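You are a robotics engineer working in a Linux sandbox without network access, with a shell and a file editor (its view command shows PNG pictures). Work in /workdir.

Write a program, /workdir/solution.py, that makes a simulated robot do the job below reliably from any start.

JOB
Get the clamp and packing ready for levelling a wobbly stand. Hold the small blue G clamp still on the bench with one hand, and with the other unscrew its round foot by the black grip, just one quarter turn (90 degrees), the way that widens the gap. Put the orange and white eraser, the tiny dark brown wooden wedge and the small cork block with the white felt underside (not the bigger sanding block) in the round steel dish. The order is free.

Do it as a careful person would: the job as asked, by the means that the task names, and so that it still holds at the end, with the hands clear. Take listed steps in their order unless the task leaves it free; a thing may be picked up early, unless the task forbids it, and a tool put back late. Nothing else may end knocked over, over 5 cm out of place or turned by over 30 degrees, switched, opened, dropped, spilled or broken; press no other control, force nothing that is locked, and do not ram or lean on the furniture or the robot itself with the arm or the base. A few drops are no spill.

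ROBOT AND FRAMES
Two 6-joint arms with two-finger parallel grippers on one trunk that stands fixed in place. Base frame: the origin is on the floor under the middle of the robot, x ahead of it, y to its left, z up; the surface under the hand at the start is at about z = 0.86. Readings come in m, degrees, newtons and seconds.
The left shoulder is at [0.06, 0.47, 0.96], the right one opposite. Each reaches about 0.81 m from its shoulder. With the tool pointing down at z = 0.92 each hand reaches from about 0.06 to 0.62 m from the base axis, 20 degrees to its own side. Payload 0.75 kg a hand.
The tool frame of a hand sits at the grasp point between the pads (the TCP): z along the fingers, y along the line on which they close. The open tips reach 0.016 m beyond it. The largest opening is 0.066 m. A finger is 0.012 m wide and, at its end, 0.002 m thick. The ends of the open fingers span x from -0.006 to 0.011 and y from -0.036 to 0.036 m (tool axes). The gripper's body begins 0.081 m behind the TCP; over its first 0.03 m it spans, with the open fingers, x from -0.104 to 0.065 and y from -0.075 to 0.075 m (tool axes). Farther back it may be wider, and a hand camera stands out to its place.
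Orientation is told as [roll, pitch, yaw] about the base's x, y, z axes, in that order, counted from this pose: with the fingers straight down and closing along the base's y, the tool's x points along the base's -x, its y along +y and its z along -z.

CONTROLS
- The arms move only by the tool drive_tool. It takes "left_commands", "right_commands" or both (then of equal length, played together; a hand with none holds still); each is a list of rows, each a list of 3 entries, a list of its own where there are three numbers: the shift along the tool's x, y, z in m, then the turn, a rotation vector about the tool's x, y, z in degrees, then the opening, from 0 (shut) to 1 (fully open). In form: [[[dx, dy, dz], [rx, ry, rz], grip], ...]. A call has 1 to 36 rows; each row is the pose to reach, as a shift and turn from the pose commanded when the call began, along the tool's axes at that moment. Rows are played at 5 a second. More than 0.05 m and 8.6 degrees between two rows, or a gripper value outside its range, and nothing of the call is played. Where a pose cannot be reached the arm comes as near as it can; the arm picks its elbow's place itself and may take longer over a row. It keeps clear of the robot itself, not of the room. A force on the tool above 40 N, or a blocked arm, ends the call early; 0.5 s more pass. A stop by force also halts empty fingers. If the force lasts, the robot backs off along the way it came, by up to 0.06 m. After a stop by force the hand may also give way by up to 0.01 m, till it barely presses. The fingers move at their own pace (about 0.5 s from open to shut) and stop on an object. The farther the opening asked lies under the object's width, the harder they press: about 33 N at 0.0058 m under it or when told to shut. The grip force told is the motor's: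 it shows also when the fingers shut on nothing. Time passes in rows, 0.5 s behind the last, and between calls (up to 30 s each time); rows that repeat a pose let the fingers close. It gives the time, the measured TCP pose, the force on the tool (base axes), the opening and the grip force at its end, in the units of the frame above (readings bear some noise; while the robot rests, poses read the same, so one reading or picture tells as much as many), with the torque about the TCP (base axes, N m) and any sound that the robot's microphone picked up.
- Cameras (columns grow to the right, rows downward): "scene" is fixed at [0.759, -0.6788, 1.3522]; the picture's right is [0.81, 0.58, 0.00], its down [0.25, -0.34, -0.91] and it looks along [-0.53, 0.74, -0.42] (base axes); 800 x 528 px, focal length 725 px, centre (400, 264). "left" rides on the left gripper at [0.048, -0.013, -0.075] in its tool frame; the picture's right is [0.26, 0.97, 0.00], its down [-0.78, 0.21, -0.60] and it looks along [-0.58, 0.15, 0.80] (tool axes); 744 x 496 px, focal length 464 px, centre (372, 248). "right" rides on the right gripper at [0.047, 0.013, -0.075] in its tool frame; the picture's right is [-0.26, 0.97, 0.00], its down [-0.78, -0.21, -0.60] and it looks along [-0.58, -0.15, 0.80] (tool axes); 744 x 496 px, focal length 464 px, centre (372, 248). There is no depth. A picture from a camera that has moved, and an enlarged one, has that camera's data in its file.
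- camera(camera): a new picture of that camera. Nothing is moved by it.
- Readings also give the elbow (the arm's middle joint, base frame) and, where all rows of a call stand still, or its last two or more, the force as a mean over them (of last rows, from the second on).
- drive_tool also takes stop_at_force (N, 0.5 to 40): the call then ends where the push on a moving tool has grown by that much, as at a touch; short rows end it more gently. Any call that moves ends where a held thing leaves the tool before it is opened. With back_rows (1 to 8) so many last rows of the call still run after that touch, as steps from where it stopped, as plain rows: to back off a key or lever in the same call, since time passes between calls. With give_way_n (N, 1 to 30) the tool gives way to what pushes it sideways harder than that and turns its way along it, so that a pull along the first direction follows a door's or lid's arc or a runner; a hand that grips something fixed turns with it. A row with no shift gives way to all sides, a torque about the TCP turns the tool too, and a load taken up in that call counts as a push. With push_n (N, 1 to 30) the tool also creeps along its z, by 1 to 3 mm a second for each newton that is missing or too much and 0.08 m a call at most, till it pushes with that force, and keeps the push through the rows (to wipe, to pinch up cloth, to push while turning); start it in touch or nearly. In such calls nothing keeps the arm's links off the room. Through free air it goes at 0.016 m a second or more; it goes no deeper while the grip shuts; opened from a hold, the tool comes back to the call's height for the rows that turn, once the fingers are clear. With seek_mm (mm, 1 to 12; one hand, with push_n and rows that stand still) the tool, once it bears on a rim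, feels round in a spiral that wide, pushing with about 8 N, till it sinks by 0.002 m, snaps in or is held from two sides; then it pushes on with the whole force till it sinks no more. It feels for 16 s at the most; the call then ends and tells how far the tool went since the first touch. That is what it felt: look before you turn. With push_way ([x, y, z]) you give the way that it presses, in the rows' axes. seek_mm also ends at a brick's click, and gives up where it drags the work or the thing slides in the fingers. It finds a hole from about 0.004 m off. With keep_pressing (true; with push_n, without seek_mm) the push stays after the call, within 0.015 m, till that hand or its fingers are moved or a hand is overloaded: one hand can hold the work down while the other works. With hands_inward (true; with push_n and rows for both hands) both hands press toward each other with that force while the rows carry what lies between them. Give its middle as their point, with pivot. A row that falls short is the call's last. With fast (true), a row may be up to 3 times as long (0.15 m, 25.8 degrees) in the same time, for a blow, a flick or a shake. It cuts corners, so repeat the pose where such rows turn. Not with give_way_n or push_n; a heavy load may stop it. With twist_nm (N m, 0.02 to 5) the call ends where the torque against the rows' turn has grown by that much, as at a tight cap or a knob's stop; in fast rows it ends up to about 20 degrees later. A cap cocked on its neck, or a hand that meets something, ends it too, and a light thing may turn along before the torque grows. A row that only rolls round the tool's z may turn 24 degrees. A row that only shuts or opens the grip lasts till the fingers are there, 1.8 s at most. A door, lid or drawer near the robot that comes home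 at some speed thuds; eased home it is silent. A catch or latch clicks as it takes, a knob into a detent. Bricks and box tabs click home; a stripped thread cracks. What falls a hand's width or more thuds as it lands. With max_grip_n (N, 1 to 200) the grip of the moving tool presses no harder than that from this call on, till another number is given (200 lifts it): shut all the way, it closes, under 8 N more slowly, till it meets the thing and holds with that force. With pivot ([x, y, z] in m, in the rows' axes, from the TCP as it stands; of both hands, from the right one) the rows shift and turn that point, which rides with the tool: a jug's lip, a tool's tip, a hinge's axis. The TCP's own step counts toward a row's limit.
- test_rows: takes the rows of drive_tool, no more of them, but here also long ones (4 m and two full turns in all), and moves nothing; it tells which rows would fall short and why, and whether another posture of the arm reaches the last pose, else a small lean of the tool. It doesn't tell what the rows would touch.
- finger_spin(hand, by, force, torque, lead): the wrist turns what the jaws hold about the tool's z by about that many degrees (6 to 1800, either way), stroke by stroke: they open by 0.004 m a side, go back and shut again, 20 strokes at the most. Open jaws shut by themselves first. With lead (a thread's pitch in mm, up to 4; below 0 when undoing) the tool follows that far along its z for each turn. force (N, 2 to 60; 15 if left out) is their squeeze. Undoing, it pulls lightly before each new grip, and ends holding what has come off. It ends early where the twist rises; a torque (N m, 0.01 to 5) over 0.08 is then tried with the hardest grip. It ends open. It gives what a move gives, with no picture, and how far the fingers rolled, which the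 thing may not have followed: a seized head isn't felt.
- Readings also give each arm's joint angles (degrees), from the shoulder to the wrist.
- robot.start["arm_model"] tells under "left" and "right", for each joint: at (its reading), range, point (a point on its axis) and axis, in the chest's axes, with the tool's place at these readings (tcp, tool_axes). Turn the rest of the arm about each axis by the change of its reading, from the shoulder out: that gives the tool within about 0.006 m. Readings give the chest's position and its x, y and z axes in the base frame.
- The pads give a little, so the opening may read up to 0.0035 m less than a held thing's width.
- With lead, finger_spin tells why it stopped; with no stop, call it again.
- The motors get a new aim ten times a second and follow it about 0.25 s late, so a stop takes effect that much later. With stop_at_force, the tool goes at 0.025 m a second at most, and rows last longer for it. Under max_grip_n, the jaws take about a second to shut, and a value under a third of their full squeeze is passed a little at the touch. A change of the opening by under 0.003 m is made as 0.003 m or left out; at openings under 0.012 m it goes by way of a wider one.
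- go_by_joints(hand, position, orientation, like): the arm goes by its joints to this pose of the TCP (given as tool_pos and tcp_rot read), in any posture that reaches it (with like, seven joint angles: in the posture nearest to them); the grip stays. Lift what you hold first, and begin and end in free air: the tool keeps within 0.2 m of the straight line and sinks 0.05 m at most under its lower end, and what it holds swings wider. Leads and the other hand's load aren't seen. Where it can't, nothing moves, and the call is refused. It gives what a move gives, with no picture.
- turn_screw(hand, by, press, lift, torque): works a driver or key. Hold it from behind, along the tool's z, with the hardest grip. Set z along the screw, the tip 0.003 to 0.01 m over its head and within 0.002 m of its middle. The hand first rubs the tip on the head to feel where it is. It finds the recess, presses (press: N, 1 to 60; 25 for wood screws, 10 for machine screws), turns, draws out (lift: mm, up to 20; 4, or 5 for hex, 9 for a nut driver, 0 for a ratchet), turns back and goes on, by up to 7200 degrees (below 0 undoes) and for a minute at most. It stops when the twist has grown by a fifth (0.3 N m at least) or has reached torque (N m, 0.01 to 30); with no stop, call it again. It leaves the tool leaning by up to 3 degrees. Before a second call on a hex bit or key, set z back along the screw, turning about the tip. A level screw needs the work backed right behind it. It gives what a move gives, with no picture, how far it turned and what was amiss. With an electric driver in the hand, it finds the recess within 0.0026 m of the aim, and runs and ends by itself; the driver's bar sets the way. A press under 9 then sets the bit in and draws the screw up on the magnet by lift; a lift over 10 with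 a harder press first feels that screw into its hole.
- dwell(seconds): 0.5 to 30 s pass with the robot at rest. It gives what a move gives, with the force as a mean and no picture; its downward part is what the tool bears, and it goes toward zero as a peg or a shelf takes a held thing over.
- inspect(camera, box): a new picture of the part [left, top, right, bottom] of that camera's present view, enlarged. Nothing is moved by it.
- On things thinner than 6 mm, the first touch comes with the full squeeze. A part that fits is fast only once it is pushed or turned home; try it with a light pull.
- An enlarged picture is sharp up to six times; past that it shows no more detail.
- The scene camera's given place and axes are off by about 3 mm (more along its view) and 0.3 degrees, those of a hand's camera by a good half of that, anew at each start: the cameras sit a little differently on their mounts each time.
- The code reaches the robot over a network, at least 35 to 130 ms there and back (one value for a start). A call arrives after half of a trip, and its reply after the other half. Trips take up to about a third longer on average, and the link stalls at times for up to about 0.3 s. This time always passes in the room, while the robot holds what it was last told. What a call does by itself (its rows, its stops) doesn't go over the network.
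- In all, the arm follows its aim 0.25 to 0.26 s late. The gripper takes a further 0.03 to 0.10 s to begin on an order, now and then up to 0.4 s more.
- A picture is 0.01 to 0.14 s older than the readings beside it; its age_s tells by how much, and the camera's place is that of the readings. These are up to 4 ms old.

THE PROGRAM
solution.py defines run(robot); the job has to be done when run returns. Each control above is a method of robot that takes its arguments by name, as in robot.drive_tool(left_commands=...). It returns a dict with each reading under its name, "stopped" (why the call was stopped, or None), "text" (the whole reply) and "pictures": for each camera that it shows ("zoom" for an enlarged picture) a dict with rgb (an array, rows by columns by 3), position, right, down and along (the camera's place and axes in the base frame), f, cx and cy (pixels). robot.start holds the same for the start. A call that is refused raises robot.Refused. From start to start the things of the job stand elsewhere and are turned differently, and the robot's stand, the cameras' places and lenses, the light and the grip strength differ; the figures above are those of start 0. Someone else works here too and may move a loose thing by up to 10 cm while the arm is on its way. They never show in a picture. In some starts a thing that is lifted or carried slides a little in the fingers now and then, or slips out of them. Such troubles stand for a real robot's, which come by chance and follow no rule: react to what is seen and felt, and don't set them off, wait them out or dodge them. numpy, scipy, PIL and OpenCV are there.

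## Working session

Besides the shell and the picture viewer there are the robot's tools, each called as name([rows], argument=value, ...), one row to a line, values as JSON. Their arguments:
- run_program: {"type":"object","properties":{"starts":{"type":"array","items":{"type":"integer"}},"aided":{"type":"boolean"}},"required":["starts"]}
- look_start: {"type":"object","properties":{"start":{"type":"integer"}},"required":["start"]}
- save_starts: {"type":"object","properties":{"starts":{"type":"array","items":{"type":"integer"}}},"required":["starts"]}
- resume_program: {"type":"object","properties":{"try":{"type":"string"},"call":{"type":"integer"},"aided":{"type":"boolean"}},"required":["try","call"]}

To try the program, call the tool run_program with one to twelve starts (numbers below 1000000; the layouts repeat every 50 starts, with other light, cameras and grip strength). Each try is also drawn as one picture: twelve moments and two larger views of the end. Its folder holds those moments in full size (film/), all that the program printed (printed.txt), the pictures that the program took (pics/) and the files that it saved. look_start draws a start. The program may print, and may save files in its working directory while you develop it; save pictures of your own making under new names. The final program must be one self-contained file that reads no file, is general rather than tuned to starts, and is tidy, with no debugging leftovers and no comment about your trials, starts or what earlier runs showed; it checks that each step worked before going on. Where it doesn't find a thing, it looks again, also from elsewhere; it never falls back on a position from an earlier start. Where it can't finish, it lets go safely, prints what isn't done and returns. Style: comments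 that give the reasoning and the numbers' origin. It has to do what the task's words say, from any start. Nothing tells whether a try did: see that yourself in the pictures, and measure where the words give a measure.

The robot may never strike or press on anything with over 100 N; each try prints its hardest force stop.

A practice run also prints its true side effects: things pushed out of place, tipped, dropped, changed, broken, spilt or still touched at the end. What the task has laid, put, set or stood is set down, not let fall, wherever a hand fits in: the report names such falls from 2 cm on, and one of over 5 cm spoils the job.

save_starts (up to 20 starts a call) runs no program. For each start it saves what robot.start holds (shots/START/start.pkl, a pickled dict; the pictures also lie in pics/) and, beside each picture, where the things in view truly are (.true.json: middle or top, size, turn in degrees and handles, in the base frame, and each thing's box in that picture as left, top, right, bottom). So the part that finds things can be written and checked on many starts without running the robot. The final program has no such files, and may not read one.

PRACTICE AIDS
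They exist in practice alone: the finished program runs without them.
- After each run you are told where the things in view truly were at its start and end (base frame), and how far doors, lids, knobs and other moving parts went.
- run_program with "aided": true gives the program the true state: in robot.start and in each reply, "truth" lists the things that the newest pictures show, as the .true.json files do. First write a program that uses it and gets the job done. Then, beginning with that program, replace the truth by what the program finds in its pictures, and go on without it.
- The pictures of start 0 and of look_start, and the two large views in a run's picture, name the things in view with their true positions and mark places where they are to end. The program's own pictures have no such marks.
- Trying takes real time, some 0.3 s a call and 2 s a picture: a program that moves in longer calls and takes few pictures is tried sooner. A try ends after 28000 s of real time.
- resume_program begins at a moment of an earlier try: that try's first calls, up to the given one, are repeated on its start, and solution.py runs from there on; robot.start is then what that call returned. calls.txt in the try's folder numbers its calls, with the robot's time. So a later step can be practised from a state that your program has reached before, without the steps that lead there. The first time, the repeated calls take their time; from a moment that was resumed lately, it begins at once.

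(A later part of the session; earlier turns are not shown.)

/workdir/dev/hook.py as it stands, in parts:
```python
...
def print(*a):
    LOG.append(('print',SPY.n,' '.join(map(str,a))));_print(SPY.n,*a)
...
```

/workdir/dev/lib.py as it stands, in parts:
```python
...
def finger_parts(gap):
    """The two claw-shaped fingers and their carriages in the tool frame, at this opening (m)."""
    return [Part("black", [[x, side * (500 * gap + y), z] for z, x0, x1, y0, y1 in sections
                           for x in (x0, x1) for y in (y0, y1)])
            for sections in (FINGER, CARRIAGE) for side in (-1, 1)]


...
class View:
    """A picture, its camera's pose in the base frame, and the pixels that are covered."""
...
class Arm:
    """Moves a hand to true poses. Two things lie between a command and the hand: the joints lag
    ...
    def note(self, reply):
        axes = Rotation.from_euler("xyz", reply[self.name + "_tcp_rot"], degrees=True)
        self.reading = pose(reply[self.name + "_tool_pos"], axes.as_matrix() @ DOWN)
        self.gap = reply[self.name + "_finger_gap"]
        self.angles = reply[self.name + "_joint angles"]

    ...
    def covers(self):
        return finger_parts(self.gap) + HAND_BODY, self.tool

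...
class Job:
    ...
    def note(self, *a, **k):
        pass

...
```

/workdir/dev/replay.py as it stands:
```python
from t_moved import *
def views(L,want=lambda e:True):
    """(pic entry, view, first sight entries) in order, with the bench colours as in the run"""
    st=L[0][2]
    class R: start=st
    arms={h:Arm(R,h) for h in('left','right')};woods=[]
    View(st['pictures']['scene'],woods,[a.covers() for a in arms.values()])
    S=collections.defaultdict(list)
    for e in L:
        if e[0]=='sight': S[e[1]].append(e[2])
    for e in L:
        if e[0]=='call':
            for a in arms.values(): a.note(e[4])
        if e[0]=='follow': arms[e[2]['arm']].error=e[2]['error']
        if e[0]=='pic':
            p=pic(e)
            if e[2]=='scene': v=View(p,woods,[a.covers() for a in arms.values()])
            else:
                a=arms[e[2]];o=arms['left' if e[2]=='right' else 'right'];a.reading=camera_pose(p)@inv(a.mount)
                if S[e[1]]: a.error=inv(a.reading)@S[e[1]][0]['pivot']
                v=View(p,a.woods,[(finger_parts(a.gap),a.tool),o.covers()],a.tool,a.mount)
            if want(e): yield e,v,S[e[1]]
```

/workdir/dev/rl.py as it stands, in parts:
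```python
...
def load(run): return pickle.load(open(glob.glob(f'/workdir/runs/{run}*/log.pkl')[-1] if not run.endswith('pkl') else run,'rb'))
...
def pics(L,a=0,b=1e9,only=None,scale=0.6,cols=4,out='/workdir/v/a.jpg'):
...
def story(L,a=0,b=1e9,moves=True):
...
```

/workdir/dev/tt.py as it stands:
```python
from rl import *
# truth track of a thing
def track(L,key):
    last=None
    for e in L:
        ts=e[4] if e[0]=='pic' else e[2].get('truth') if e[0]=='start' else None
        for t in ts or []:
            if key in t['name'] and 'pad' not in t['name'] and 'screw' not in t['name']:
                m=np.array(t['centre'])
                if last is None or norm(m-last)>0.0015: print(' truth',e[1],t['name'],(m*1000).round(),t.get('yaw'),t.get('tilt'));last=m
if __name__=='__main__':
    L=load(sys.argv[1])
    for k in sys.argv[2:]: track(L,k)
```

run_program(starts=[31,81,62,72,51,53,80,57], aided=true)

```text
start 31: the program ran to its end; ended at 322 s after 208 calls; force stops 2, the hardest at 40 N; side effects: none; picture: runs/024_start31/film.png
truly, at the start (base frame, m): small G clamp middle [0.415, 0.012, 0.872], turned -90.0 degrees; small G clamp screw middle [0.39, -0.084, 0.872], turned to 0.0 degrees (shut -4320.0, open 2880.0); eraser middle [0.583, 0.147, 0.866], turned 28.0 degrees; steel parts dish middle [0.56, -0.018, 0.881], turned -89.0 degrees; mahogany wedge middle [0.339, 0.186, 0.87], turned -82.0 degrees; felt-faced cork rubbing block middle [0.438, -0.101, 0.876], turned -82.0 degrees; small G clamp pad middle [0.39, 0.011, 0.872], slid to 0.0 (shut -0.036, open 0.024); middle bench drawer middle [0.453, -0.2, 0.731], slid to 0.0 (shut 0.0, open 0.34); maple headstock veneer middle [0.595, -0.22, 0.861], turned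 -93.0 degrees
truly, at the end (base frame, m): small G clamp middle [0.387, 0.039, 0.872], turned -107.0 degrees; small G clamp screw middle [0.335, -0.046, 0.872], turned to 89.9 degrees (shut -4320.0, open 2880.0); eraser middle [0.511, 0.029, 0.88], turned -62.0 degrees; steel parts dish middle [0.545, 0.041, 0.881], turned -95.0 degrees; mahogany wedge middle [0.526, 0.07, 0.884], turned 138.0 degrees; felt-faced cork rubbing block middle [0.568, 0.031, 0.89], turned -133.0 degrees; slotted rosewood fingerboard middle [0.31, 0.55, 0.863], turned -90.0 degrees; mahogany block middle [0.6, 0.51, 0.872], turned -116.0 degrees; cavity cover template middle [0.544, -0.65, 0.862], turned -90.0 degrees; maple headstock veneer middle [0.595, -0.22, 0.861], turned -93.0 degrees; small G clamp pad middle [0.363, 0.045, 0.872], slid to 0.0007 (shut -0.036, open 0.024); vernier caliper middle [0.562, -0.642, 0.866], turned -106.0 degrees; black pickup bobbin middle [0.67, 0.38, 0.867], turned -74.0 degrees; maple block middle [0.595, 0.65, 0.872], turned -73.0 degrees
truly, parts that move: small G clamp screw turns from -4320 (shut) to 2880 (open) degrees: 0 at the start, 0 to 89.9 on the way, 89.9 at the end; small G clamp pad slides from -36 (shut) to 24 (open) mm: 0 at the start, 0 to 0.7 on the way, 0.7 at the end; middle bench drawer slides from 0 (shut) to 340 (open) mm: 0 at the start, 0 to 0 on the way, 0 at the end; left bench drawer slides from 0 (shut) to 340 (open) mm: 0 at the start, 0 to 0 on the way, 0 at the end; winder speed dial turns from 0 (shut) to 180 (open) degrees: 0 at the start, 0 to 0 on the way, 0 at the end; counter reset key slides from 0 (shut) to 2 (open) mm: -0 at the start, -0 to -0 on the way, -0 at the end; glue pot dial turns from 0 (shut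) to 180 (open) degrees: 0 at the start, 0 to 0 on the way, 0 at the end
30 the fingers didn't shut squarely on the eraser
124 fake place [0.39 0.04] 3
calls 208 sim 322 real 616

start 81: the program ran to its end; ended at 288 s after 180 calls; force stops 0; side effects: none; picture: runs/024_start81/film.png
truly, at the start (base frame, m): small G clamp middle [0.415, 0.012, 0.872], turned -90.0 degrees; small G clamp screw middle [0.39, -0.084, 0.872], turned to 0.0 degrees (shut -4320.0, open 2880.0); eraser middle [0.583, 0.147, 0.866], turned 28.0 degrees; steel parts dish middle [0.56, -0.018, 0.881], turned -89.0 degrees; mahogany wedge middle [0.339, 0.186, 0.87], turned -82.0 degrees; felt-faced cork rubbing block middle [0.438, -0.101, 0.876], turned -82.0 degrees; small G clamp pad middle [0.39, 0.011, 0.872], slid to 0.0 (shut -0.036, open 0.024); maple headstock veneer middle [0.595, -0.22, 0.861], turned -93.0 degrees; middle bench drawer middle [0.453, -0.2, 0.731], slid to 0.0 (shut 0.0, open 0.34)
truly, at the end (base frame, m): small G clamp middle [0.388, 0.038, 0.872], turned -106.0 degrees; small G clamp screw middle [0.337, -0.048, 0.872], turned to 89.6 degrees (shut -4320.0, open 2880.0); eraser middle [0.555, -0.055, 0.88], turned -5.0 degrees; steel parts dish middle [0.56, -0.018, 0.881], turned -89.0 degrees; mahogany wedge middle [0.594, -0.013, 0.884], turned -83.0 degrees; felt-faced cork rubbing block middle [0.55, -0.004, 0.89], turned -177.0 degrees; slotted rosewood fingerboard middle [0.31, 0.55, 0.863], turned -90.0 degrees; mahogany block middle [0.6, 0.51, 0.872], turned -116.0 degrees; cavity cover template middle [0.544, -0.65, 0.862], turned -90.0 degrees; maple headstock veneer middle [0.595, -0.22, 0.861], turned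 -93.0 degrees; small G clamp pad middle [0.364, 0.043, 0.872], slid to 0.0007 (shut -0.036, open 0.024); vernier caliper middle [0.562, -0.642, 0.866], turned -106.0 degrees; black pickup bobbin middle [0.67, 0.38, 0.867], turned -74.0 degrees; maple block middle [0.595, 0.65, 0.872], turned -73.0 degrees
truly, parts that move: small G clamp screw turns from -4320 (shut) to 2880 (open) degrees: 0 at the start, 0 to 89.6 on the way, 89.6 at the end; small G clamp pad slides from -36 (shut) to 24 (open) mm: 0 at the start, 0 to 0.7 on the way, 0.7 at the end; middle bench drawer slides from 0 (shut) to 340 (open) mm: 0 at the start, 0 to 0 on the way, 0 at the end; left bench drawer slides from 0 (shut) to 340 (open) mm: 0 at the start, 0 to 0 on the way, 0 at the end; winder speed dial turns from 0 (shut) to 180 (open) degrees: 0 at the start, 0 to 0 on the way, 0 at the end; counter reset key slides from 0 (shut) to 2 (open) mm: -0 at the start, -0 to -0 on the way, -0 at the end; glue pot dial turns from 0 (shut) to 180 (open) degrees: 0 at the start, 0 to 0 on the way, 0 at the end; caliper slider slides from 0 (shut) to 110 (open) mm: -0 at the start, -0 to -0 on the way, -0 at the end
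93 fake place [0.388 0.039] 3
calls 180 sim 288 real 512

start 62: the program ran to its end; ended at 281 s after 180 calls; force stops 0; side effects: none; picture: runs/024_start62/film.png
truly, at the start (base frame, m): small G clamp middle [0.42, 0.095, 0.872], turned -93.0 degrees; small G clamp screw middle [0.39, 0.0, 0.872], turned to 0.0 degrees (shut -4320.0, open 2880.0); eraser middle [0.682, 0.204, 0.866], turned 165.0 degrees; steel parts dish middle [0.55, 0.09, 0.881], turned -90.0 degrees; mahogany wedge middle [0.414, 0.321, 0.87], turned 33.0 degrees; felt-faced cork rubbing block middle [0.286, -0.045, 0.876], turned -159.0 degrees; small G clamp pad middle [0.395, 0.095, 0.872], slid to 0.0 (shut -0.036, open 0.024); maple headstock veneer middle [0.595, -0.12, 0.861], turned -93.0 degrees; middle bench drawer middle [0.453, -0.1, 0.731], slid to 0.0 (shut 0.0, open 0.34)
truly, at the end (base frame, m): small G clamp middle [0.389, 0.121, 0.872], turned -108.0 degrees; small G clamp screw middle [0.336, 0.037, 0.872], turned to 89.4 degrees (shut -4320.0, open 2880.0); eraser middle [0.575, 0.122, 0.88], turned 140.0 degrees; steel parts dish middle [0.55, 0.09, 0.881], turned -90.0 degrees; mahogany wedge middle [0.58, 0.069, 0.884], turned 1.0 degrees; felt-faced cork rubbing block middle [0.533, 0.1, 0.89], turned -131.0 degrees; slotted rosewood fingerboard middle [0.31, 0.65, 0.863], turned -90.0 degrees; small G clamp pad middle [0.365, 0.127, 0.872], slid to 0.0007 (shut -0.036, open 0.024); cavity cover template middle [0.545, -0.55, 0.862], turned -90.0 degrees; caliper slider middle [0.584, -0.489, 0.867], slid to -0.0 (shut 0.0, open 0.11); vernier caliper middle [0.562, -0.542, 0.866], turned -106.0 degrees; body routing template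 middle [0.371, -0.738, 0.868], turned -90.0 degrees; mahogany block middle [0.6, 0.61, 0.872], turned -116.0 degrees; test box toggle switch middle [0.603, -0.63, 0.908], turned to 32.0 degrees (shut 32.0, open -32.0); black pickup bobbin middle [0.67, 0.48, 0.867], turned -74.0 degrees; pickup test box middle [0.639, -0.603, 0.88], turned -122.0 degrees
truly, parts that move: small G clamp screw turns from -4320 (shut) to 2880 (open) degrees: 0 at the start, 0 to 89.4 on the way, 89.4 at the end; small G clamp pad slides from -36 (shut) to 24 (open) mm: 0 at the start, 0 to 0.7 on the way, 0.7 at the end; middle bench drawer slides from 0 (shut) to 340 (open) mm: 0 at the start, 0 to 0 on the way, 0 at the end; left bench drawer slides from 0 (shut) to 340 (open) mm: 0 at the start, 0 to 0 on the way, 0 at the end; winder speed dial turns from 0 (shut) to 180 (open) degrees: 0 at the start, 0 to 0 on the way, 0 at the end; glue pot dial turns from 0 (shut) to 180 (open) degrees: 0 at the start, 0 to 0 on the way, 0 at the end; counter reset key slides from 0 (shut) to 2 (open) mm: -0 at the start, -0 to -0 on the way, -0 at the end; winder platter turns from 0 (shut) to 360 (open) degrees: 0 at the start, 0 to 0 on the way, 0 at the end
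89 fake place [0.387 0.117] 3
calls 180 sim 281 real 540

start 72: the program ran to its end; ended at 878 s after 466 calls; force stops 0; side effects: none; picture: runs/024_start72/film.png
truly, at the start (base frame, m): small G clamp middle [0.465, 0.062, 0.872], turned -90.0 degrees; small G clamp screw middle [0.44, -0.034, 0.872], turned to 0.0 degrees (shut -4320.0, open 2880.0); eraser middle [0.612, 0.259, 0.866], turned 106.0 degrees; steel parts dish middle [0.593, 0.033, 0.881], turned 1.0 degrees; mahogany wedge middle [0.525, 0.198, 0.87], turned 24.0 degrees; felt-faced cork rubbing block middle [0.327, -0.047, 0.876], turned 156.0 degrees; small G clamp pad middle [0.44, 0.061, 0.872], slid to 0.0 (shut -0.036, open 0.024); middle bench drawer middle [0.503, -0.15, 0.731], slid to 0.0 (shut 0.0, open 0.34); maple headstock veneer middle [0.645, -0.17, 0.861], turned -93.0 degrees
truly, at the end (base frame, m): small G clamp middle [0.423, 0.062, 0.872], turned -84.0 degrees; small G clamp screw middle [0.409, -0.036, 0.872], turned to 53.1 degrees (shut -4320.0, open 2880.0); eraser middle [0.591, 0.024, 0.88], turned 139.0 degrees; steel parts dish middle [0.594, 0.032, 0.881], turned 2.0 degrees; mahogany wedge middle [0.622, 0.042, 0.884], turned -58.0 degrees; felt-faced cork rubbing block middle [0.327, -0.047, 0.876], turned 156.0 degrees; slotted rosewood fingerboard middle [0.36, 0.6, 0.863], turned -90.0 degrees; small G clamp pad middle [0.398, 0.058, 0.872], slid to 0.0004 (shut -0.036, open 0.024); cavity cover template middle [0.595, -0.6, 0.862], turned -90.0 degrees; caliper slider middle [0.634, -0.539, 0.867], slid to -0.0 (shut 0.0, open 0.11); vernier caliper middle [0.612, -0.592, 0.866], turned -106.0 degrees; mahogany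 block middle [0.65, 0.56, 0.872], turned -116.0 degrees
truly, parts that move: small G clamp screw turns from -4320 (shut) to 2880 (open) degrees: 0 at the start, 0 to 69.2 on the way, 53.1 at the end; small G clamp pad slides from -36 (shut) to 24 (open) mm: 0 at the start, 0 to 0.6 on the way, 0.4 at the end; middle bench drawer slides from 0 (shut) to 340 (open) mm: 0 at the start, 0 to 0 on the way, 0 at the end; left bench drawer slides from 0 (shut) to 340 (open) mm: 0 at the start, 0 to 0 on the way, 0 at the end; caliper slider slides from 0 (shut) to 110 (open) mm: -0 at the start, -0 to -0 on the way, -0 at the end; test box level knob turns from 0 (shut) to 270 (open) degrees: 0 at the start, 0 to 0 on the way, 0 at the end; winder speed dial turns from 0 (shut) to 180 (open) degrees: 0 at the start, 0 to 0 on the way, 0 at the end; counter reset key slides from 0 (shut) to 2 (open) mm: -0 at the start, -0 to -0 on the way, -0 at the end
31 the dish is nowhere to be seen
57 the cork block is nowhere to be seen
140 the cork block is nowhere to be seen
162 the dish is nowhere to be seen
186 the dish is nowhere to be seen
210 the dish is nowhere to be seen
234 the dish is nowhere to be seen
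258 the dish is nowhere to be seen
282 the dish is nowhere to be seen
285 fake place [0.427 0.065] 0
326 the clamp is out of sight
349 the clamp is out of sight
400 the clamp is out of sight
466 Not done: the cork block isn't seen in the dish
calls 466 sim 878 real 1374

start 51: the program ran to its end; ended at 949 s after 470 calls; force stops 0; side effects: none; picture: runs/024_start51/film.png
truly, at the start (base frame, m): small G clamp middle [0.465, 0.062, 0.872], turned -90.0 degrees; small G clamp screw middle [0.44, -0.034, 0.872], turned to 0.0 degrees (shut -4320.0, open 2880.0); eraser middle [0.618, 0.173, 0.866], turned -41.0 degrees; steel parts dish middle [0.6, 0.04, 0.881], turned -90.0 degrees; mahogany wedge middle [0.495, 0.32, 0.87], turned -107.0 degrees; felt-faced cork rubbing block middle [0.34, -0.049, 0.876], turned -49.0 degrees; small G clamp pad middle [0.44, 0.061, 0.872], slid to 0.0 (shut -0.036, open 0.024); middle bench drawer middle [0.503, -0.15, 0.731], slid to 0.0 (shut 0.0, open 0.34); maple headstock veneer middle [0.645, -0.17, 0.861], turned -93.0 degrees
truly, at the end (base frame, m): small G clamp middle [0.465, 0.062, 0.872], turned -90.0 degrees; small G clamp screw middle [0.44, -0.034, 0.872], turned to 0.0 degrees (shut -4320.0, open 2880.0); eraser middle [0.618, 0.173, 0.866], turned -41.0 degrees; steel parts dish middle [0.6, 0.04, 0.881], turned -90.0 degrees; mahogany wedge middle [0.495, 0.32, 0.87], turned -107.0 degrees; felt-faced cork rubbing block middle [0.591, 0.033, 0.89], turned -137.0 degrees; slotted rosewood fingerboard middle [0.36, 0.6, 0.863], turned -90.0 degrees; left bench drawer middle [0.503, 0.5, 0.731], slid to 0.0 (shut 0.0, open 0.34); cavity cover template middle [0.594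, -0.6, 0.862], turned -90.0 degrees; small G clamp pad middle [0.44, 0.061, 0.872], slid to 0.0 (shut -0.036, open 0.024); caliper slider middle [0.634, -0.539, 0.867], slid to -0.0 (shut 0.0, open 0.11); vernier caliper middle [0.612, -0.592, 0.866], turned -106.0 degrees; mahogany block middle [0.65, 0.56, 0.872], turned -116.0 degrees
truly, parts that move: small G clamp screw turns from -4320 (shut) to 2880 (open) degrees: 0 at the start, 0 to 0 on the way, 0 at the end; small G clamp pad slides from -36 (shut) to 24 (open) mm: 0 at the start, 0 to 0 on the way, 0 at the end; middle bench drawer slides from 0 (shut) to 340 (open) mm: 0 at the start, 0 to 0 on the way, 0 at the end; left bench drawer slides from 0 (shut) to 340 (open) mm: 0 at the start, 0 to 0 on the way, 0 at the end; winder platter turns from 0 (shut) to 360 (open) degrees: 0 at the start, 0 to 0 on the way, 0 at the end; winder speed dial turns from 0 (shut) to 180 (open) degrees: 0 at the start, 0 to 0 on the way, 0 at the end; caliper slider slides from 0 (shut) to 110 (open) mm: -0 at the start, -0 to -0 on the way, -0 at the end; counter reset key slides from 0 (shut) to 2 (open) mm: -0 at the start, -0 to -0 on the way, -0 at the end
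31 the dish is nowhere to be seen
55 the eraser is nowhere to be seen
74 the eraser is nowhere to be seen
93 the eraser is nowhere to be seen
123 the wedge is nowhere to be seen
150 the wedge is nowhere to be seen
177 the wedge is nowhere to be seen
224 the clamp is nowhere to be seen
245 the clamp is nowhere to be seen
266 the clamp is nowhere to be seen
285 the eraser is nowhere to be seen
304 the eraser is nowhere to be seen
323 the eraser is nowhere to be seen
350 the wedge is nowhere to be seen
377 the wedge is nowhere to be seen
404 the wedge is nowhere to be seen
425 the clamp is nowhere to be seen
446 the clamp is nowhere to be seen
467 the clamp is nowhere to be seen
470 Not done: the eraser isn't seen in the dish
470 Not done: the wedge isn't seen in the dish
470 Not done: the quarter turn
calls 470 sim 949 real 1433

start 53: the program ran to its end; ended at 331 s after 201 calls; force stops 1, the hardest at 40 N; side effects: none; picture: runs/024_start53/film.png
truly, at the start (base frame, m): small G clamp middle [0.402, -0.006, 0.872], turned -57.0 degrees; small G clamp screw middle [0.433, -0.1, 0.872], turned to 0.0 degrees (shut -4320.0, open 2880.0); eraser middle [0.599, 0.227, 0.866], turned 159.0 degrees; steel parts dish middle [0.55, -0.01, 0.881], turned -90.0 degrees; mahogany wedge middle [0.511, 0.285, 0.87], turned 114.0 degrees; felt-faced cork rubbing block middle [0.434, -0.28, 0.876], turned -29.0 degrees; small G clamp pad middle [0.381, -0.021, 0.872], slid to 0.0 (shut -0.036, open 0.024); maple headstock veneer middle [0.595, -0.22, 0.861], turned -93.0 degrees; middle bench drawer middle [0.453, -0.2, 0.731], slid to 0.0 (shut 0.0, open 0.34)
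truly, at the end (base frame, m): small G clamp middle [0.38, 0.016, 0.872], turned -69.0 degrees; small G clamp screw middle [0.391, -0.083, 0.872], turned to 91.6 degrees (shut -4320.0, open 2880.0); eraser middle [0.583, -0.004, 0.88], turned 97.0 degrees; steel parts dish middle [0.55, -0.01, 0.881], turned -90.0 degrees; mahogany wedge middle [0.529, -0.051, 0.884], turned 158.0 degrees; felt-faced cork rubbing block middle [0.531, -0.001, 0.89], turned -117.0 degrees; slotted rosewood fingerboard middle [0.31, 0.55, 0.863], turned -90.0 degrees; mahogany block middle [0.6, 0.51, 0.872], turned -116.0 degrees; maple headstock veneer middle [0.595, -0.22, 0.861], turned -93.0 degrees; cavity cover template middle [0.544, -0.65, 0.862], turned -90.0 degrees; vernier caliper middle [0.562, -0.642, 0.866], turned -106.0 degrees; black pickup bobbin middle [0.67, 0.38, 0.867], turned -74.0 degrees
truly, parts that move: small G clamp screw turns from -4320 (shut) to 2880 (open) degrees: 0 at the start, 0 to 91.6 on the way, 91.6 at the end; small G clamp pad slides from -36 (shut) to 24 (open) mm: 0 at the start, 0 to 0.8 on the way, 0.8 at the end; middle bench drawer slides from 0 (shut) to 340 (open) mm: 0 at the start, 0 to 0 on the way, 0 at the end; left bench drawer slides from 0 (shut) to 340 (open) mm: 0 at the start, 0 to 0 on the way, 0 at the end; drill table clamp turns from 0 (shut) to 95 (open) degrees: 95 at the start, 95 to 95 on the way, 95 at the end; winder speed dial turns from 0 (shut) to 180 (open) degrees: 0 at the start, 0 to 0 on the way, 0 at the end; counter reset key slides from 0 (shut) to 2 (open) mm: -0 at the start, -0 to -0 on the way, -0 at the end
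100 fake place [0.377 0.019] 3
calls 201 sim 331 real 619

start 80: the program ran to its end; ended at 328 s after 205 calls; force stops 2, the hardest at 40 N; side effects: none; picture: runs/024_start80/film.png
truly, at the start (base frame, m): small G clamp middle [0.365, 0.012, 0.872], turned -90.0 degrees; small G clamp screw middle [0.34, -0.084, 0.872], turned to 0.0 degrees (shut -4320.0, open 2880.0); eraser middle [0.527, 0.22, 0.866], turned 156.0 degrees; steel parts dish middle [0.5, -0.01, 0.881], turned -90.0 degrees; mahogany wedge middle [0.472, 0.309, 0.87], turned 27.0 degrees; felt-faced cork rubbing block middle [0.272, -0.091, 0.876], turned -36.0 degrees; small G clamp pad middle [0.34, 0.011, 0.872], slid to 0.0 (shut -0.036, open 0.024); maple headstock veneer middle [0.545, -0.22, 0.861], turned -93.0 degrees; sponge middle [0.64, 0.01, 0.876]
truly, at the end (base frame, m): small G clamp middle [0.329, 0.014, 0.872], turned -78.0 degrees; small G clamp screw middle [0.324, -0.086, 0.872], turned to 89.9 degrees (shut -4320.0, open 2880.0); eraser middle [0.535, -0.009, 0.88], turned 93.0 degrees; steel parts dish middle [0.5, -0.01, 0.881], turned -90.0 degrees; mahogany wedge middle [0.491, -0.046, 0.884], turned -29.0 degrees; felt-faced cork rubbing block middle [0.492, 0.007, 0.89], turned -93.0 degrees; slotted rosewood fingerboard middle [0.26, 0.55, 0.863], turned -90.0 degrees; mahogany block middle [0.55, 0.51, 0.872], turned -116.0 degrees; caliper slider middle [0.534, -0.589, 0.867], slid to -0.0 (shut 0.0, open 0.11); maple headstock veneer middle [0.545, -0.22, 0.861], turned -93.0 degrees; black pickup bobbin middle [0.62, 0.38, 0.867], turned -74.0 degrees; cavity cover template middle [0.494, -0.65, 0.862], turned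 -90.0 degrees; vernier caliper middle [0.512, -0.642, 0.866], turned -106.0 degrees; maple block middle [0.545, 0.65, 0.872], turned -73.0 degrees; cream pickup bobbin middle [0.67, 0.375, 0.867], turned -111.0 degrees; sanding block middle [0.65, 0.25, 0.875], turned -63.0 degrees
truly, parts that move: small G clamp screw turns from -4320 (shut) to 2880 (open) degrees: 0 at the start, 0 to 89.9 on the way, 89.9 at the end; small G clamp pad slides from -36 (shut) to 24 (open) mm: 0 at the start, 0 to 0.7 on the way, 0.7 at the end; drill table clamp turns from 0 (shut) to 95 (open) degrees: 95 at the start, 95 to 95 on the way, 95 at the end; caliper slider slides from 0 (shut) to 110 (open) mm: -0 at the start, -0 to -0 on the way, -0 at the end; winder speed dial turns from 0 (shut) to 180 (open) degrees: 0 at the start, 0 to 0 on the way, 0 at the end; polarity switch turns from -28 (shut) to 28 (open) degrees: -28 at the start, -28 to -28 on the way, -28 at the end
102 fake place [0.325 0.011] 0
calls 205 sim 328 real 628

start 57: the program ran to its end; ended at 346 s after 214 calls; force stops 5, the hardest at 40 N; side effects: none; picture: runs/024_start57/film.png
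truly, at the start (base frame, m): small G clamp middle [0.415, 0.012, 0.872], turned -90.0 degrees; small G clamp screw middle [0.39, -0.084, 0.872], turned to 0.0 degrees (shut -4320.0, open 2880.0); eraser middle [0.584, 0.238, 0.866], turned 70.0 degrees; steel parts dish middle [0.55, -0.01, 0.881], turned -90.0 degrees; mahogany wedge middle [0.458, 0.279, 0.87], turned 95.0 degrees; felt-faced cork rubbing block middle [0.354, -0.302, 0.876], turned -9.0 degrees; small G clamp pad middle [0.39, 0.011, 0.872], slid to 0.0 (shut -0.036, open 0.024); maple headstock veneer middle [0.595, -0.22, 0.861], turned -93.0 degrees; middle bench drawer middle [0.453, -0.2, 0.731], slid to 0.0 (shut 0.0, open 0.34)
truly, at the end (base frame, m): small G clamp middle [0.378, 0.012, 0.872], turned -79.0 degrees; small G clamp screw middle [0.373, -0.087, 0.872], turned to 90.5 degrees (shut -4320.0, open 2880.0); eraser middle [0.58, 0.003, 0.88], turned 93.0 degrees; steel parts dish middle [0.55, -0.01, 0.881], turned -90.0 degrees; mahogany wedge middle [0.538, -0.044, 0.884], turned 177.0 degrees; felt-faced cork rubbing block middle [0.542, 0.008, 0.89], turned 84.0 degrees; slotted rosewood fingerboard middle [0.31, 0.55, 0.863], turned -90.0 degrees; mahogany block middle [0.6, 0.51, 0.872], turned -116.0 degrees; maple headstock veneer middle [0.595, -0.22, 0.861], turned -93.0 degrees; cavity cover template middle [0.545, -0.65, 0.862], turned -90.0 degrees; vernier caliper middle [0.562, -0.642, 0.866], turned -106.0 degrees; black pickup bobbin middle [0.67, 0.38, 0.867], turned -74.0 degrees
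truly, parts that move: small G clamp screw turns from -4320 (shut) to 2880 (open) degrees: 0 at the start, 0 to 90.5 on the way, 90.5 at the end; small G clamp pad slides from -36 (shut) to 24 (open) mm: 0 at the start, 0 to 0.8 on the way, 0.8 at the end; middle bench drawer slides from 0 (shut) to 340 (open) mm: 0 at the start, 0 to 0 on the way, 0 at the end; left bench drawer slides from 0 (shut) to 340 (open) mm: 0 at the start, 0 to 0 on the way, 0 at the end; caliper slider slides from 0 (shut) to 110 (open) mm: -0 at the start, -0 to -0 on the way, -0 at the end; glue pot dial turns from 0 (shut) to 180 (open) degrees: 0 at the start, 0 to 0 on the way, 0 at the end
98 the cork block has met something on its way down
131 fake place [0.386 0.014] 0
calls 214 sim 346 real 600
```

```bash
cd /workdir/dev; python -c "
from tt import *
for run in ('024_start72','024_start51'):
  L=load(run)
  story(L,0,36)
  last={}
  for e in L:
    if e[0]=='follow' and e[1]<120 and norm(e[2]['offsets']-last.get(e[2]['arm'],0))>0.3: last[e[2]['arm']]=e[2]['offsets'];print(e[1],e[2]['arm'],e[2]['offsets'].round(1))
  pics(L,0,22,scale=0.5,cols=4,out='/workdir/v/%s.jpg'%run[-2:])
"|cut -c1-200
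```

```text
2 l park/swing 10 to [ 290.  400. 1080.] err [ 0.7 -0.4  0.1] 0.2
4 r hover/swing 11 to [494. -32. 996.] err [-0.4  0.4  0.8] 0.3
6 r park/swing 20 to [ 290. -400. 1080.] err [1.4 0.2 0. ] 0.5
8 r hover/swing 19 to [533. -67. 996.] err [ 0.  -0.7 -0.9] 0.4
10 r hover/swing 15 to [ 563. -398. 1037.] err [ 0.   0.8 -0.4] 0.3
12 r park/swing 12 to [ 290. -400. 1080.] err [0.6 0.2 0.5] 0.4
13 l hover/swing 8 to [ 441.  287. 1111.] err [ 0.3  1.5 -1.6] 0.3
15 l hover/swing 9 to [ 244.  300. 1120.] err [ 0.8 -0.1 -0.2] 0.4
17 l park/swing 5 to [ 290.  400. 1080.] err [-0.2  0.4 -0.5] 0.2
18 r hover/swing 21 to [518.  -9. 985.] err [-1.5  0.1 -0.8] 0.3
20 r park/swing 21 to [ 290. -400. 1080.] err [-0.4  0.4 -0.1] 0.0
21 l hover/swing 17 to [ 366.   28. 1061.] err [-1.3 -1.3  0.5] 0.3
23 l hover/swing 7 to [ 209.   45. 1101.] err [-1.2 -1.9 -0.1] 0.6
25 l park/swing 17 to [ 290.  400. 1080.] err [-1.7 -1.5 -0.8] 0.1
26 r hover/swing 20 to [530. -42. 985.] err [ 0.9 -1.7 -0.1] 0.5
28 r hover/swing 11 to [ 428. -239. 1100.] err [-0.3  0.1 -0.7] 0.5
30 r hover/swing 8 to [ 244. -262. 1118.] err [-0.4 -0.3 -0. ] 0.3
31 the dish is nowhere to be seen
32 r hover/swing 10 to [ 282.  -53. 1023.] err [ 1.7  0.2 -2.2] 0.4
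34 r park/swing 16 to [ 290. -400. 1080.] err [-1.6 -0.1  0. ] 0.6
36 r hover/swing 15 to [ 290.  -72. 1023.] err [1.  2.3 0.6] 0.5
61 left [-0.1 -0.1 -0.2  0.1  0.3  0.1]
65 left [-0.3  0.  -0.   0.6  0.   0.5]
92 left [ 0.1  0.1 -0.1 -0.2  0.   3.7]
117 left [ 0.1  0.1 -0.1 -0.2  0.1  4.1]
2 l park/swing 12 to [ 290.  400. 1080.] err [-0.5  0.4 -0.9] 0.2
4 r hover/swing 12 to [509. -30. 995.] err [-0.2  0.3  2.2] 0.3
6 r hover/swing 9 to [ 308.  -76. 1022.] err [-1.   0.4 -3.6] 0.6
8 r park/swing 15 to [ 290. -400. 1080.] err [1.2 1.7 1.1] 0.8
9 l hover/swing 9 to [ 456.  314. 1011.] err [ 0.   1.2 -1.1] 0.2
11 l hover/swing 10 to [ 507.   87. 1015.] err [-1.7 -1.8 -0.6] 0.3
13 l park/swing 18 to [ 290.  400. 1080.] err [ 1.2 -0.1  2.1] 0.3
15 l hover/swing 19 to [488.  47. 996.] err [ 0.9 -1.8  1. ] 0.4
17 l hover/swing 16 to [687. 328. 985.] err [-1.3 -0.9  1.4] 0.2
19 l hover/swing 12 to [ 441.  286. 1111.] err [-0.4  1.  -2.5] 0.2
21 l hover/swing 9 to [ 244.  299. 1119.] err [ 1.1 -1.1 -0.2] 0.3
23 l hover/swing 12 to [ 407.   89. 1075.] err [-0.4  1.9 -0.3] 0.4
25 l hover/swing 7 to [ 238.   91. 1101.] err [-2.2  1.1 -0.2] 0.4
27 l park/swing 14 to [ 290.  400. 1080.] err [-0.3 -1.2  1.9] 0.1
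28 r hover/swing 8 to [ 441. -288. 1109.] err [-1.4 -1.1 -3.6] 0.4
30 r hover/swing 9 to [ 244. -301. 1117.] err [-1.2 -1.8 -1.2] 0.6
31 the dish is nowhere to be seen
32 r park/swing 5 to [ 290. -400. 1080.] err [-1.5 -0.2  1.6] 0.2
34 r hover/swing 20 to [509. -30. 995.] err [-0.6  0.5 -2.1] 0.1
35 in dish cork block {'merit': 0.0, 'due': 0.0, 'at': None}
35 in dish wedge {'merit': 0.0, 'due': 0.0, 'at': None}
35 in dish eraser {'merit': 0.0, 'due': 0.0, 'at': None}
36 r park/swing 20 to [ 290. -400. 1080.] err [ 0.6 -1.4  1. ] 0.3
6 right [ 0.2  0.6  0.8 -0.5 -1.5 -0.1]
8 right [ 0.3  0.6  0.7 -0.8 -1.4  0.3]
11 left [-0.3 -0.3 -0.5  0.8  0.9 -0.1]
58 right [ 0.7  0.7  0.9 -1.7 -1.7  2.6]
96 right [ 1.1  0.5  0.7 -2.5 -1.4  4.2]
```

View /workdir/v/72.jpg

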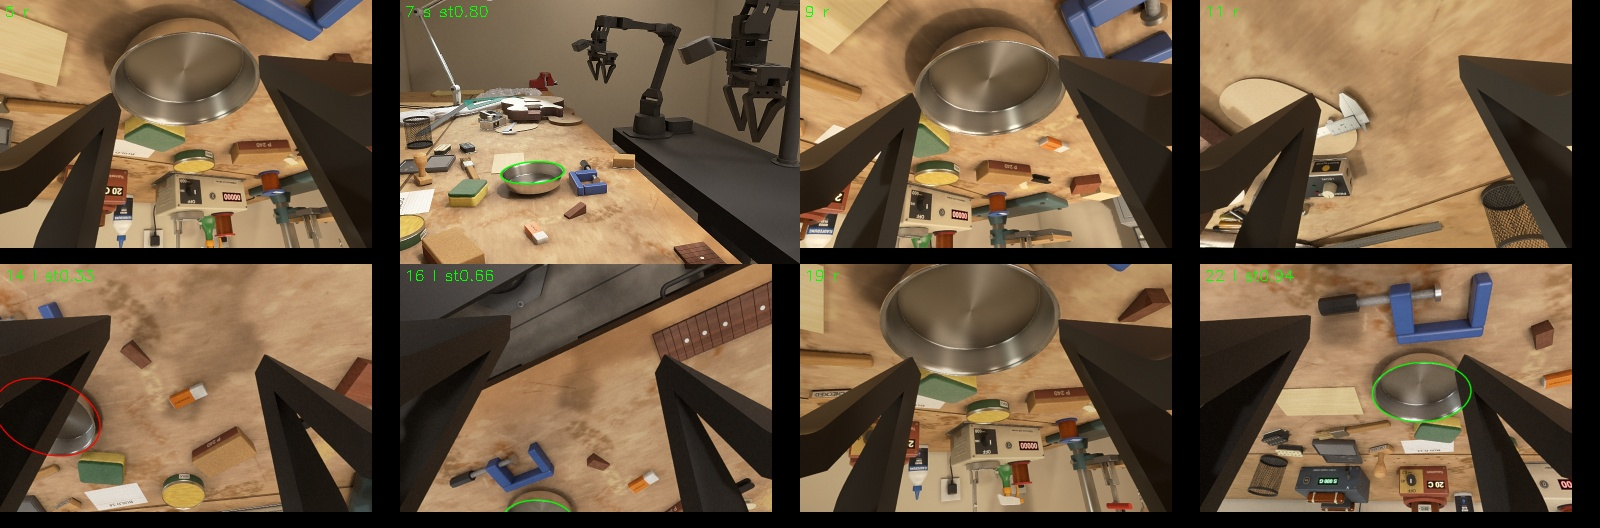

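View /workdir/v/51.jpg

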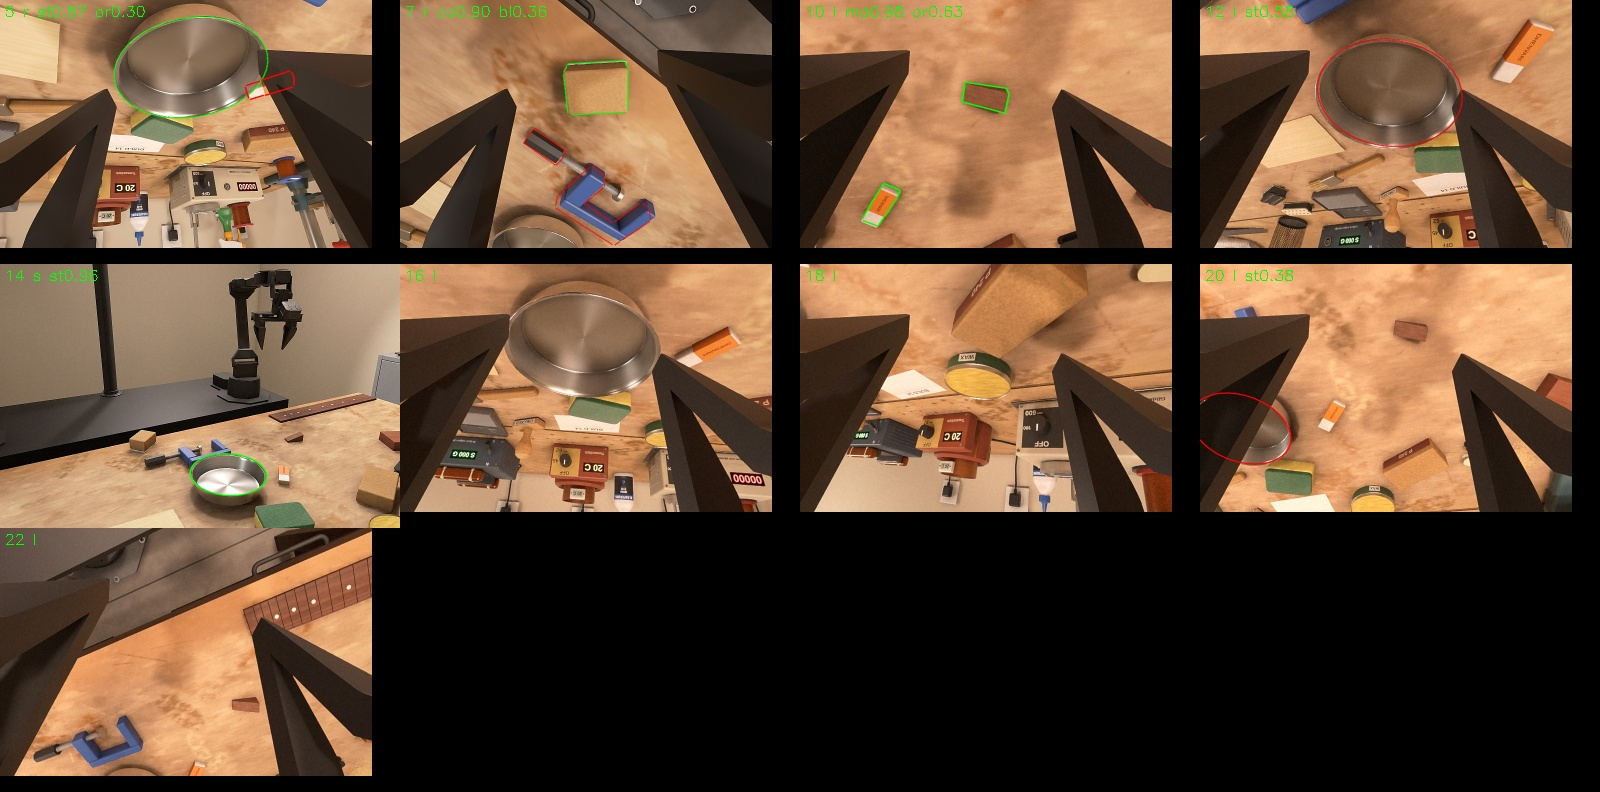

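```bash
cd /workdir/dev; cat > t_wood.py <<'E'
from replay import *
for run in sys.argv[1:]:
    L=load(run);st=L[0][2]
    class R: start=st
    arms={h:Arm(R,h) for h in('left','right')}
    for h in('scene','left','right'):
        w=[];View(st['pictures'][h],w,[(finger_parts(.066),arms[h].tool)] if h!='scene' else [a.covers() for a in arms.values()]);print('start',h,w[0].round(2))
    for e in L:
        if e[0]=='call':
            for a in arms.values(): a.note(e[4])
        if e[0]=='pic' and e[1]<60 and e[2]!='scene':
            a=arms[e[2]];w=[];View(pic(e),w,[(finger_parts(a.gap),a.tool)]);print(e[1],e[2][0],w[0].round(2),end='; ')
    print()
E
python t_wood.py 024_start72 024_start51
```

```text
start scene [0.44 0.1  5.21]
start left [0.51 0.06 5.02]
start right [0.36 0.09 4.44]
5 r [0.37 0.08 4.65]; 9 r [0.34 0.07 4.74]; 11 r [0.58 0.11 5.02]; 14 l [0.52 0.05 4.97]; 16 l [0.51 0.06 4.98]; 19 r [0.35 0.08 4.59]; 22 l [0.5  0.05 5.01]; 24 l [0.49 0.06 5.07]; 27 r [0.35 0.08 4.65]; 29 r [0.58 0.12 5.02]; 31 r [0.41 0.08 4.2 ]; 33 r [0.35 0.07 4.69]; 37 r [0.34 0.07 4.58]; 40 l [0.53 0.06 4.98]; 42 l [0.52 0.06 4.92]; 44 l [0.51 0.06 4.96]; 47 r [0.35 0.07 4.69]; 50 l [0.5  0.05 4.91]; 52 l [0.49 0.06 4.99]; 55 r [0.58 0.13 5.01]; 57 r [0.37 0.08 4.4 ]; 
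start scene [0.46 0.04 5.16]
start left [ 0.41 -0.03  4.67]
start right [0.55 0.04 5.09]
5 r [0.55 0.06 5.14]; 7 r [0.56 0.03 5.04]; 10 l [0.66 0.03 5.1 ]; 12 l [0.53 0.01 4.53]; 16 l [0.51 0.01 4.71]; 18 l [0.42 0.03 5.15]; 20 l [0.64 0.04 5.21]; 22 l [ 0.4  -0.03  4.71]; 24 l [0.63 0.05 5.08]; 26 l [ 0.42 -0.02  4.51]; 29 r [0.53 0.06 5.06]; 31 r [0.53 0.06 5.11]; 35 r [0.56 0.04 5.12]; 38 l [ 0.39 -0.02  4.68]; 42 l [0.64 0.05 5.18]; 44 l [ 0.43 -0.02  4.63]; 46 l [ 0.42 -0.03  4.44]; 48 l [0.62 0.04 5.19]; 50 l [ 0.44 -0.02  4.3 ]; 53 r [0.53 0.05 5.16]; 55 r [0.52 0.06 5.1 ]; 57 r [0.58 0.03 5.02]; 
```

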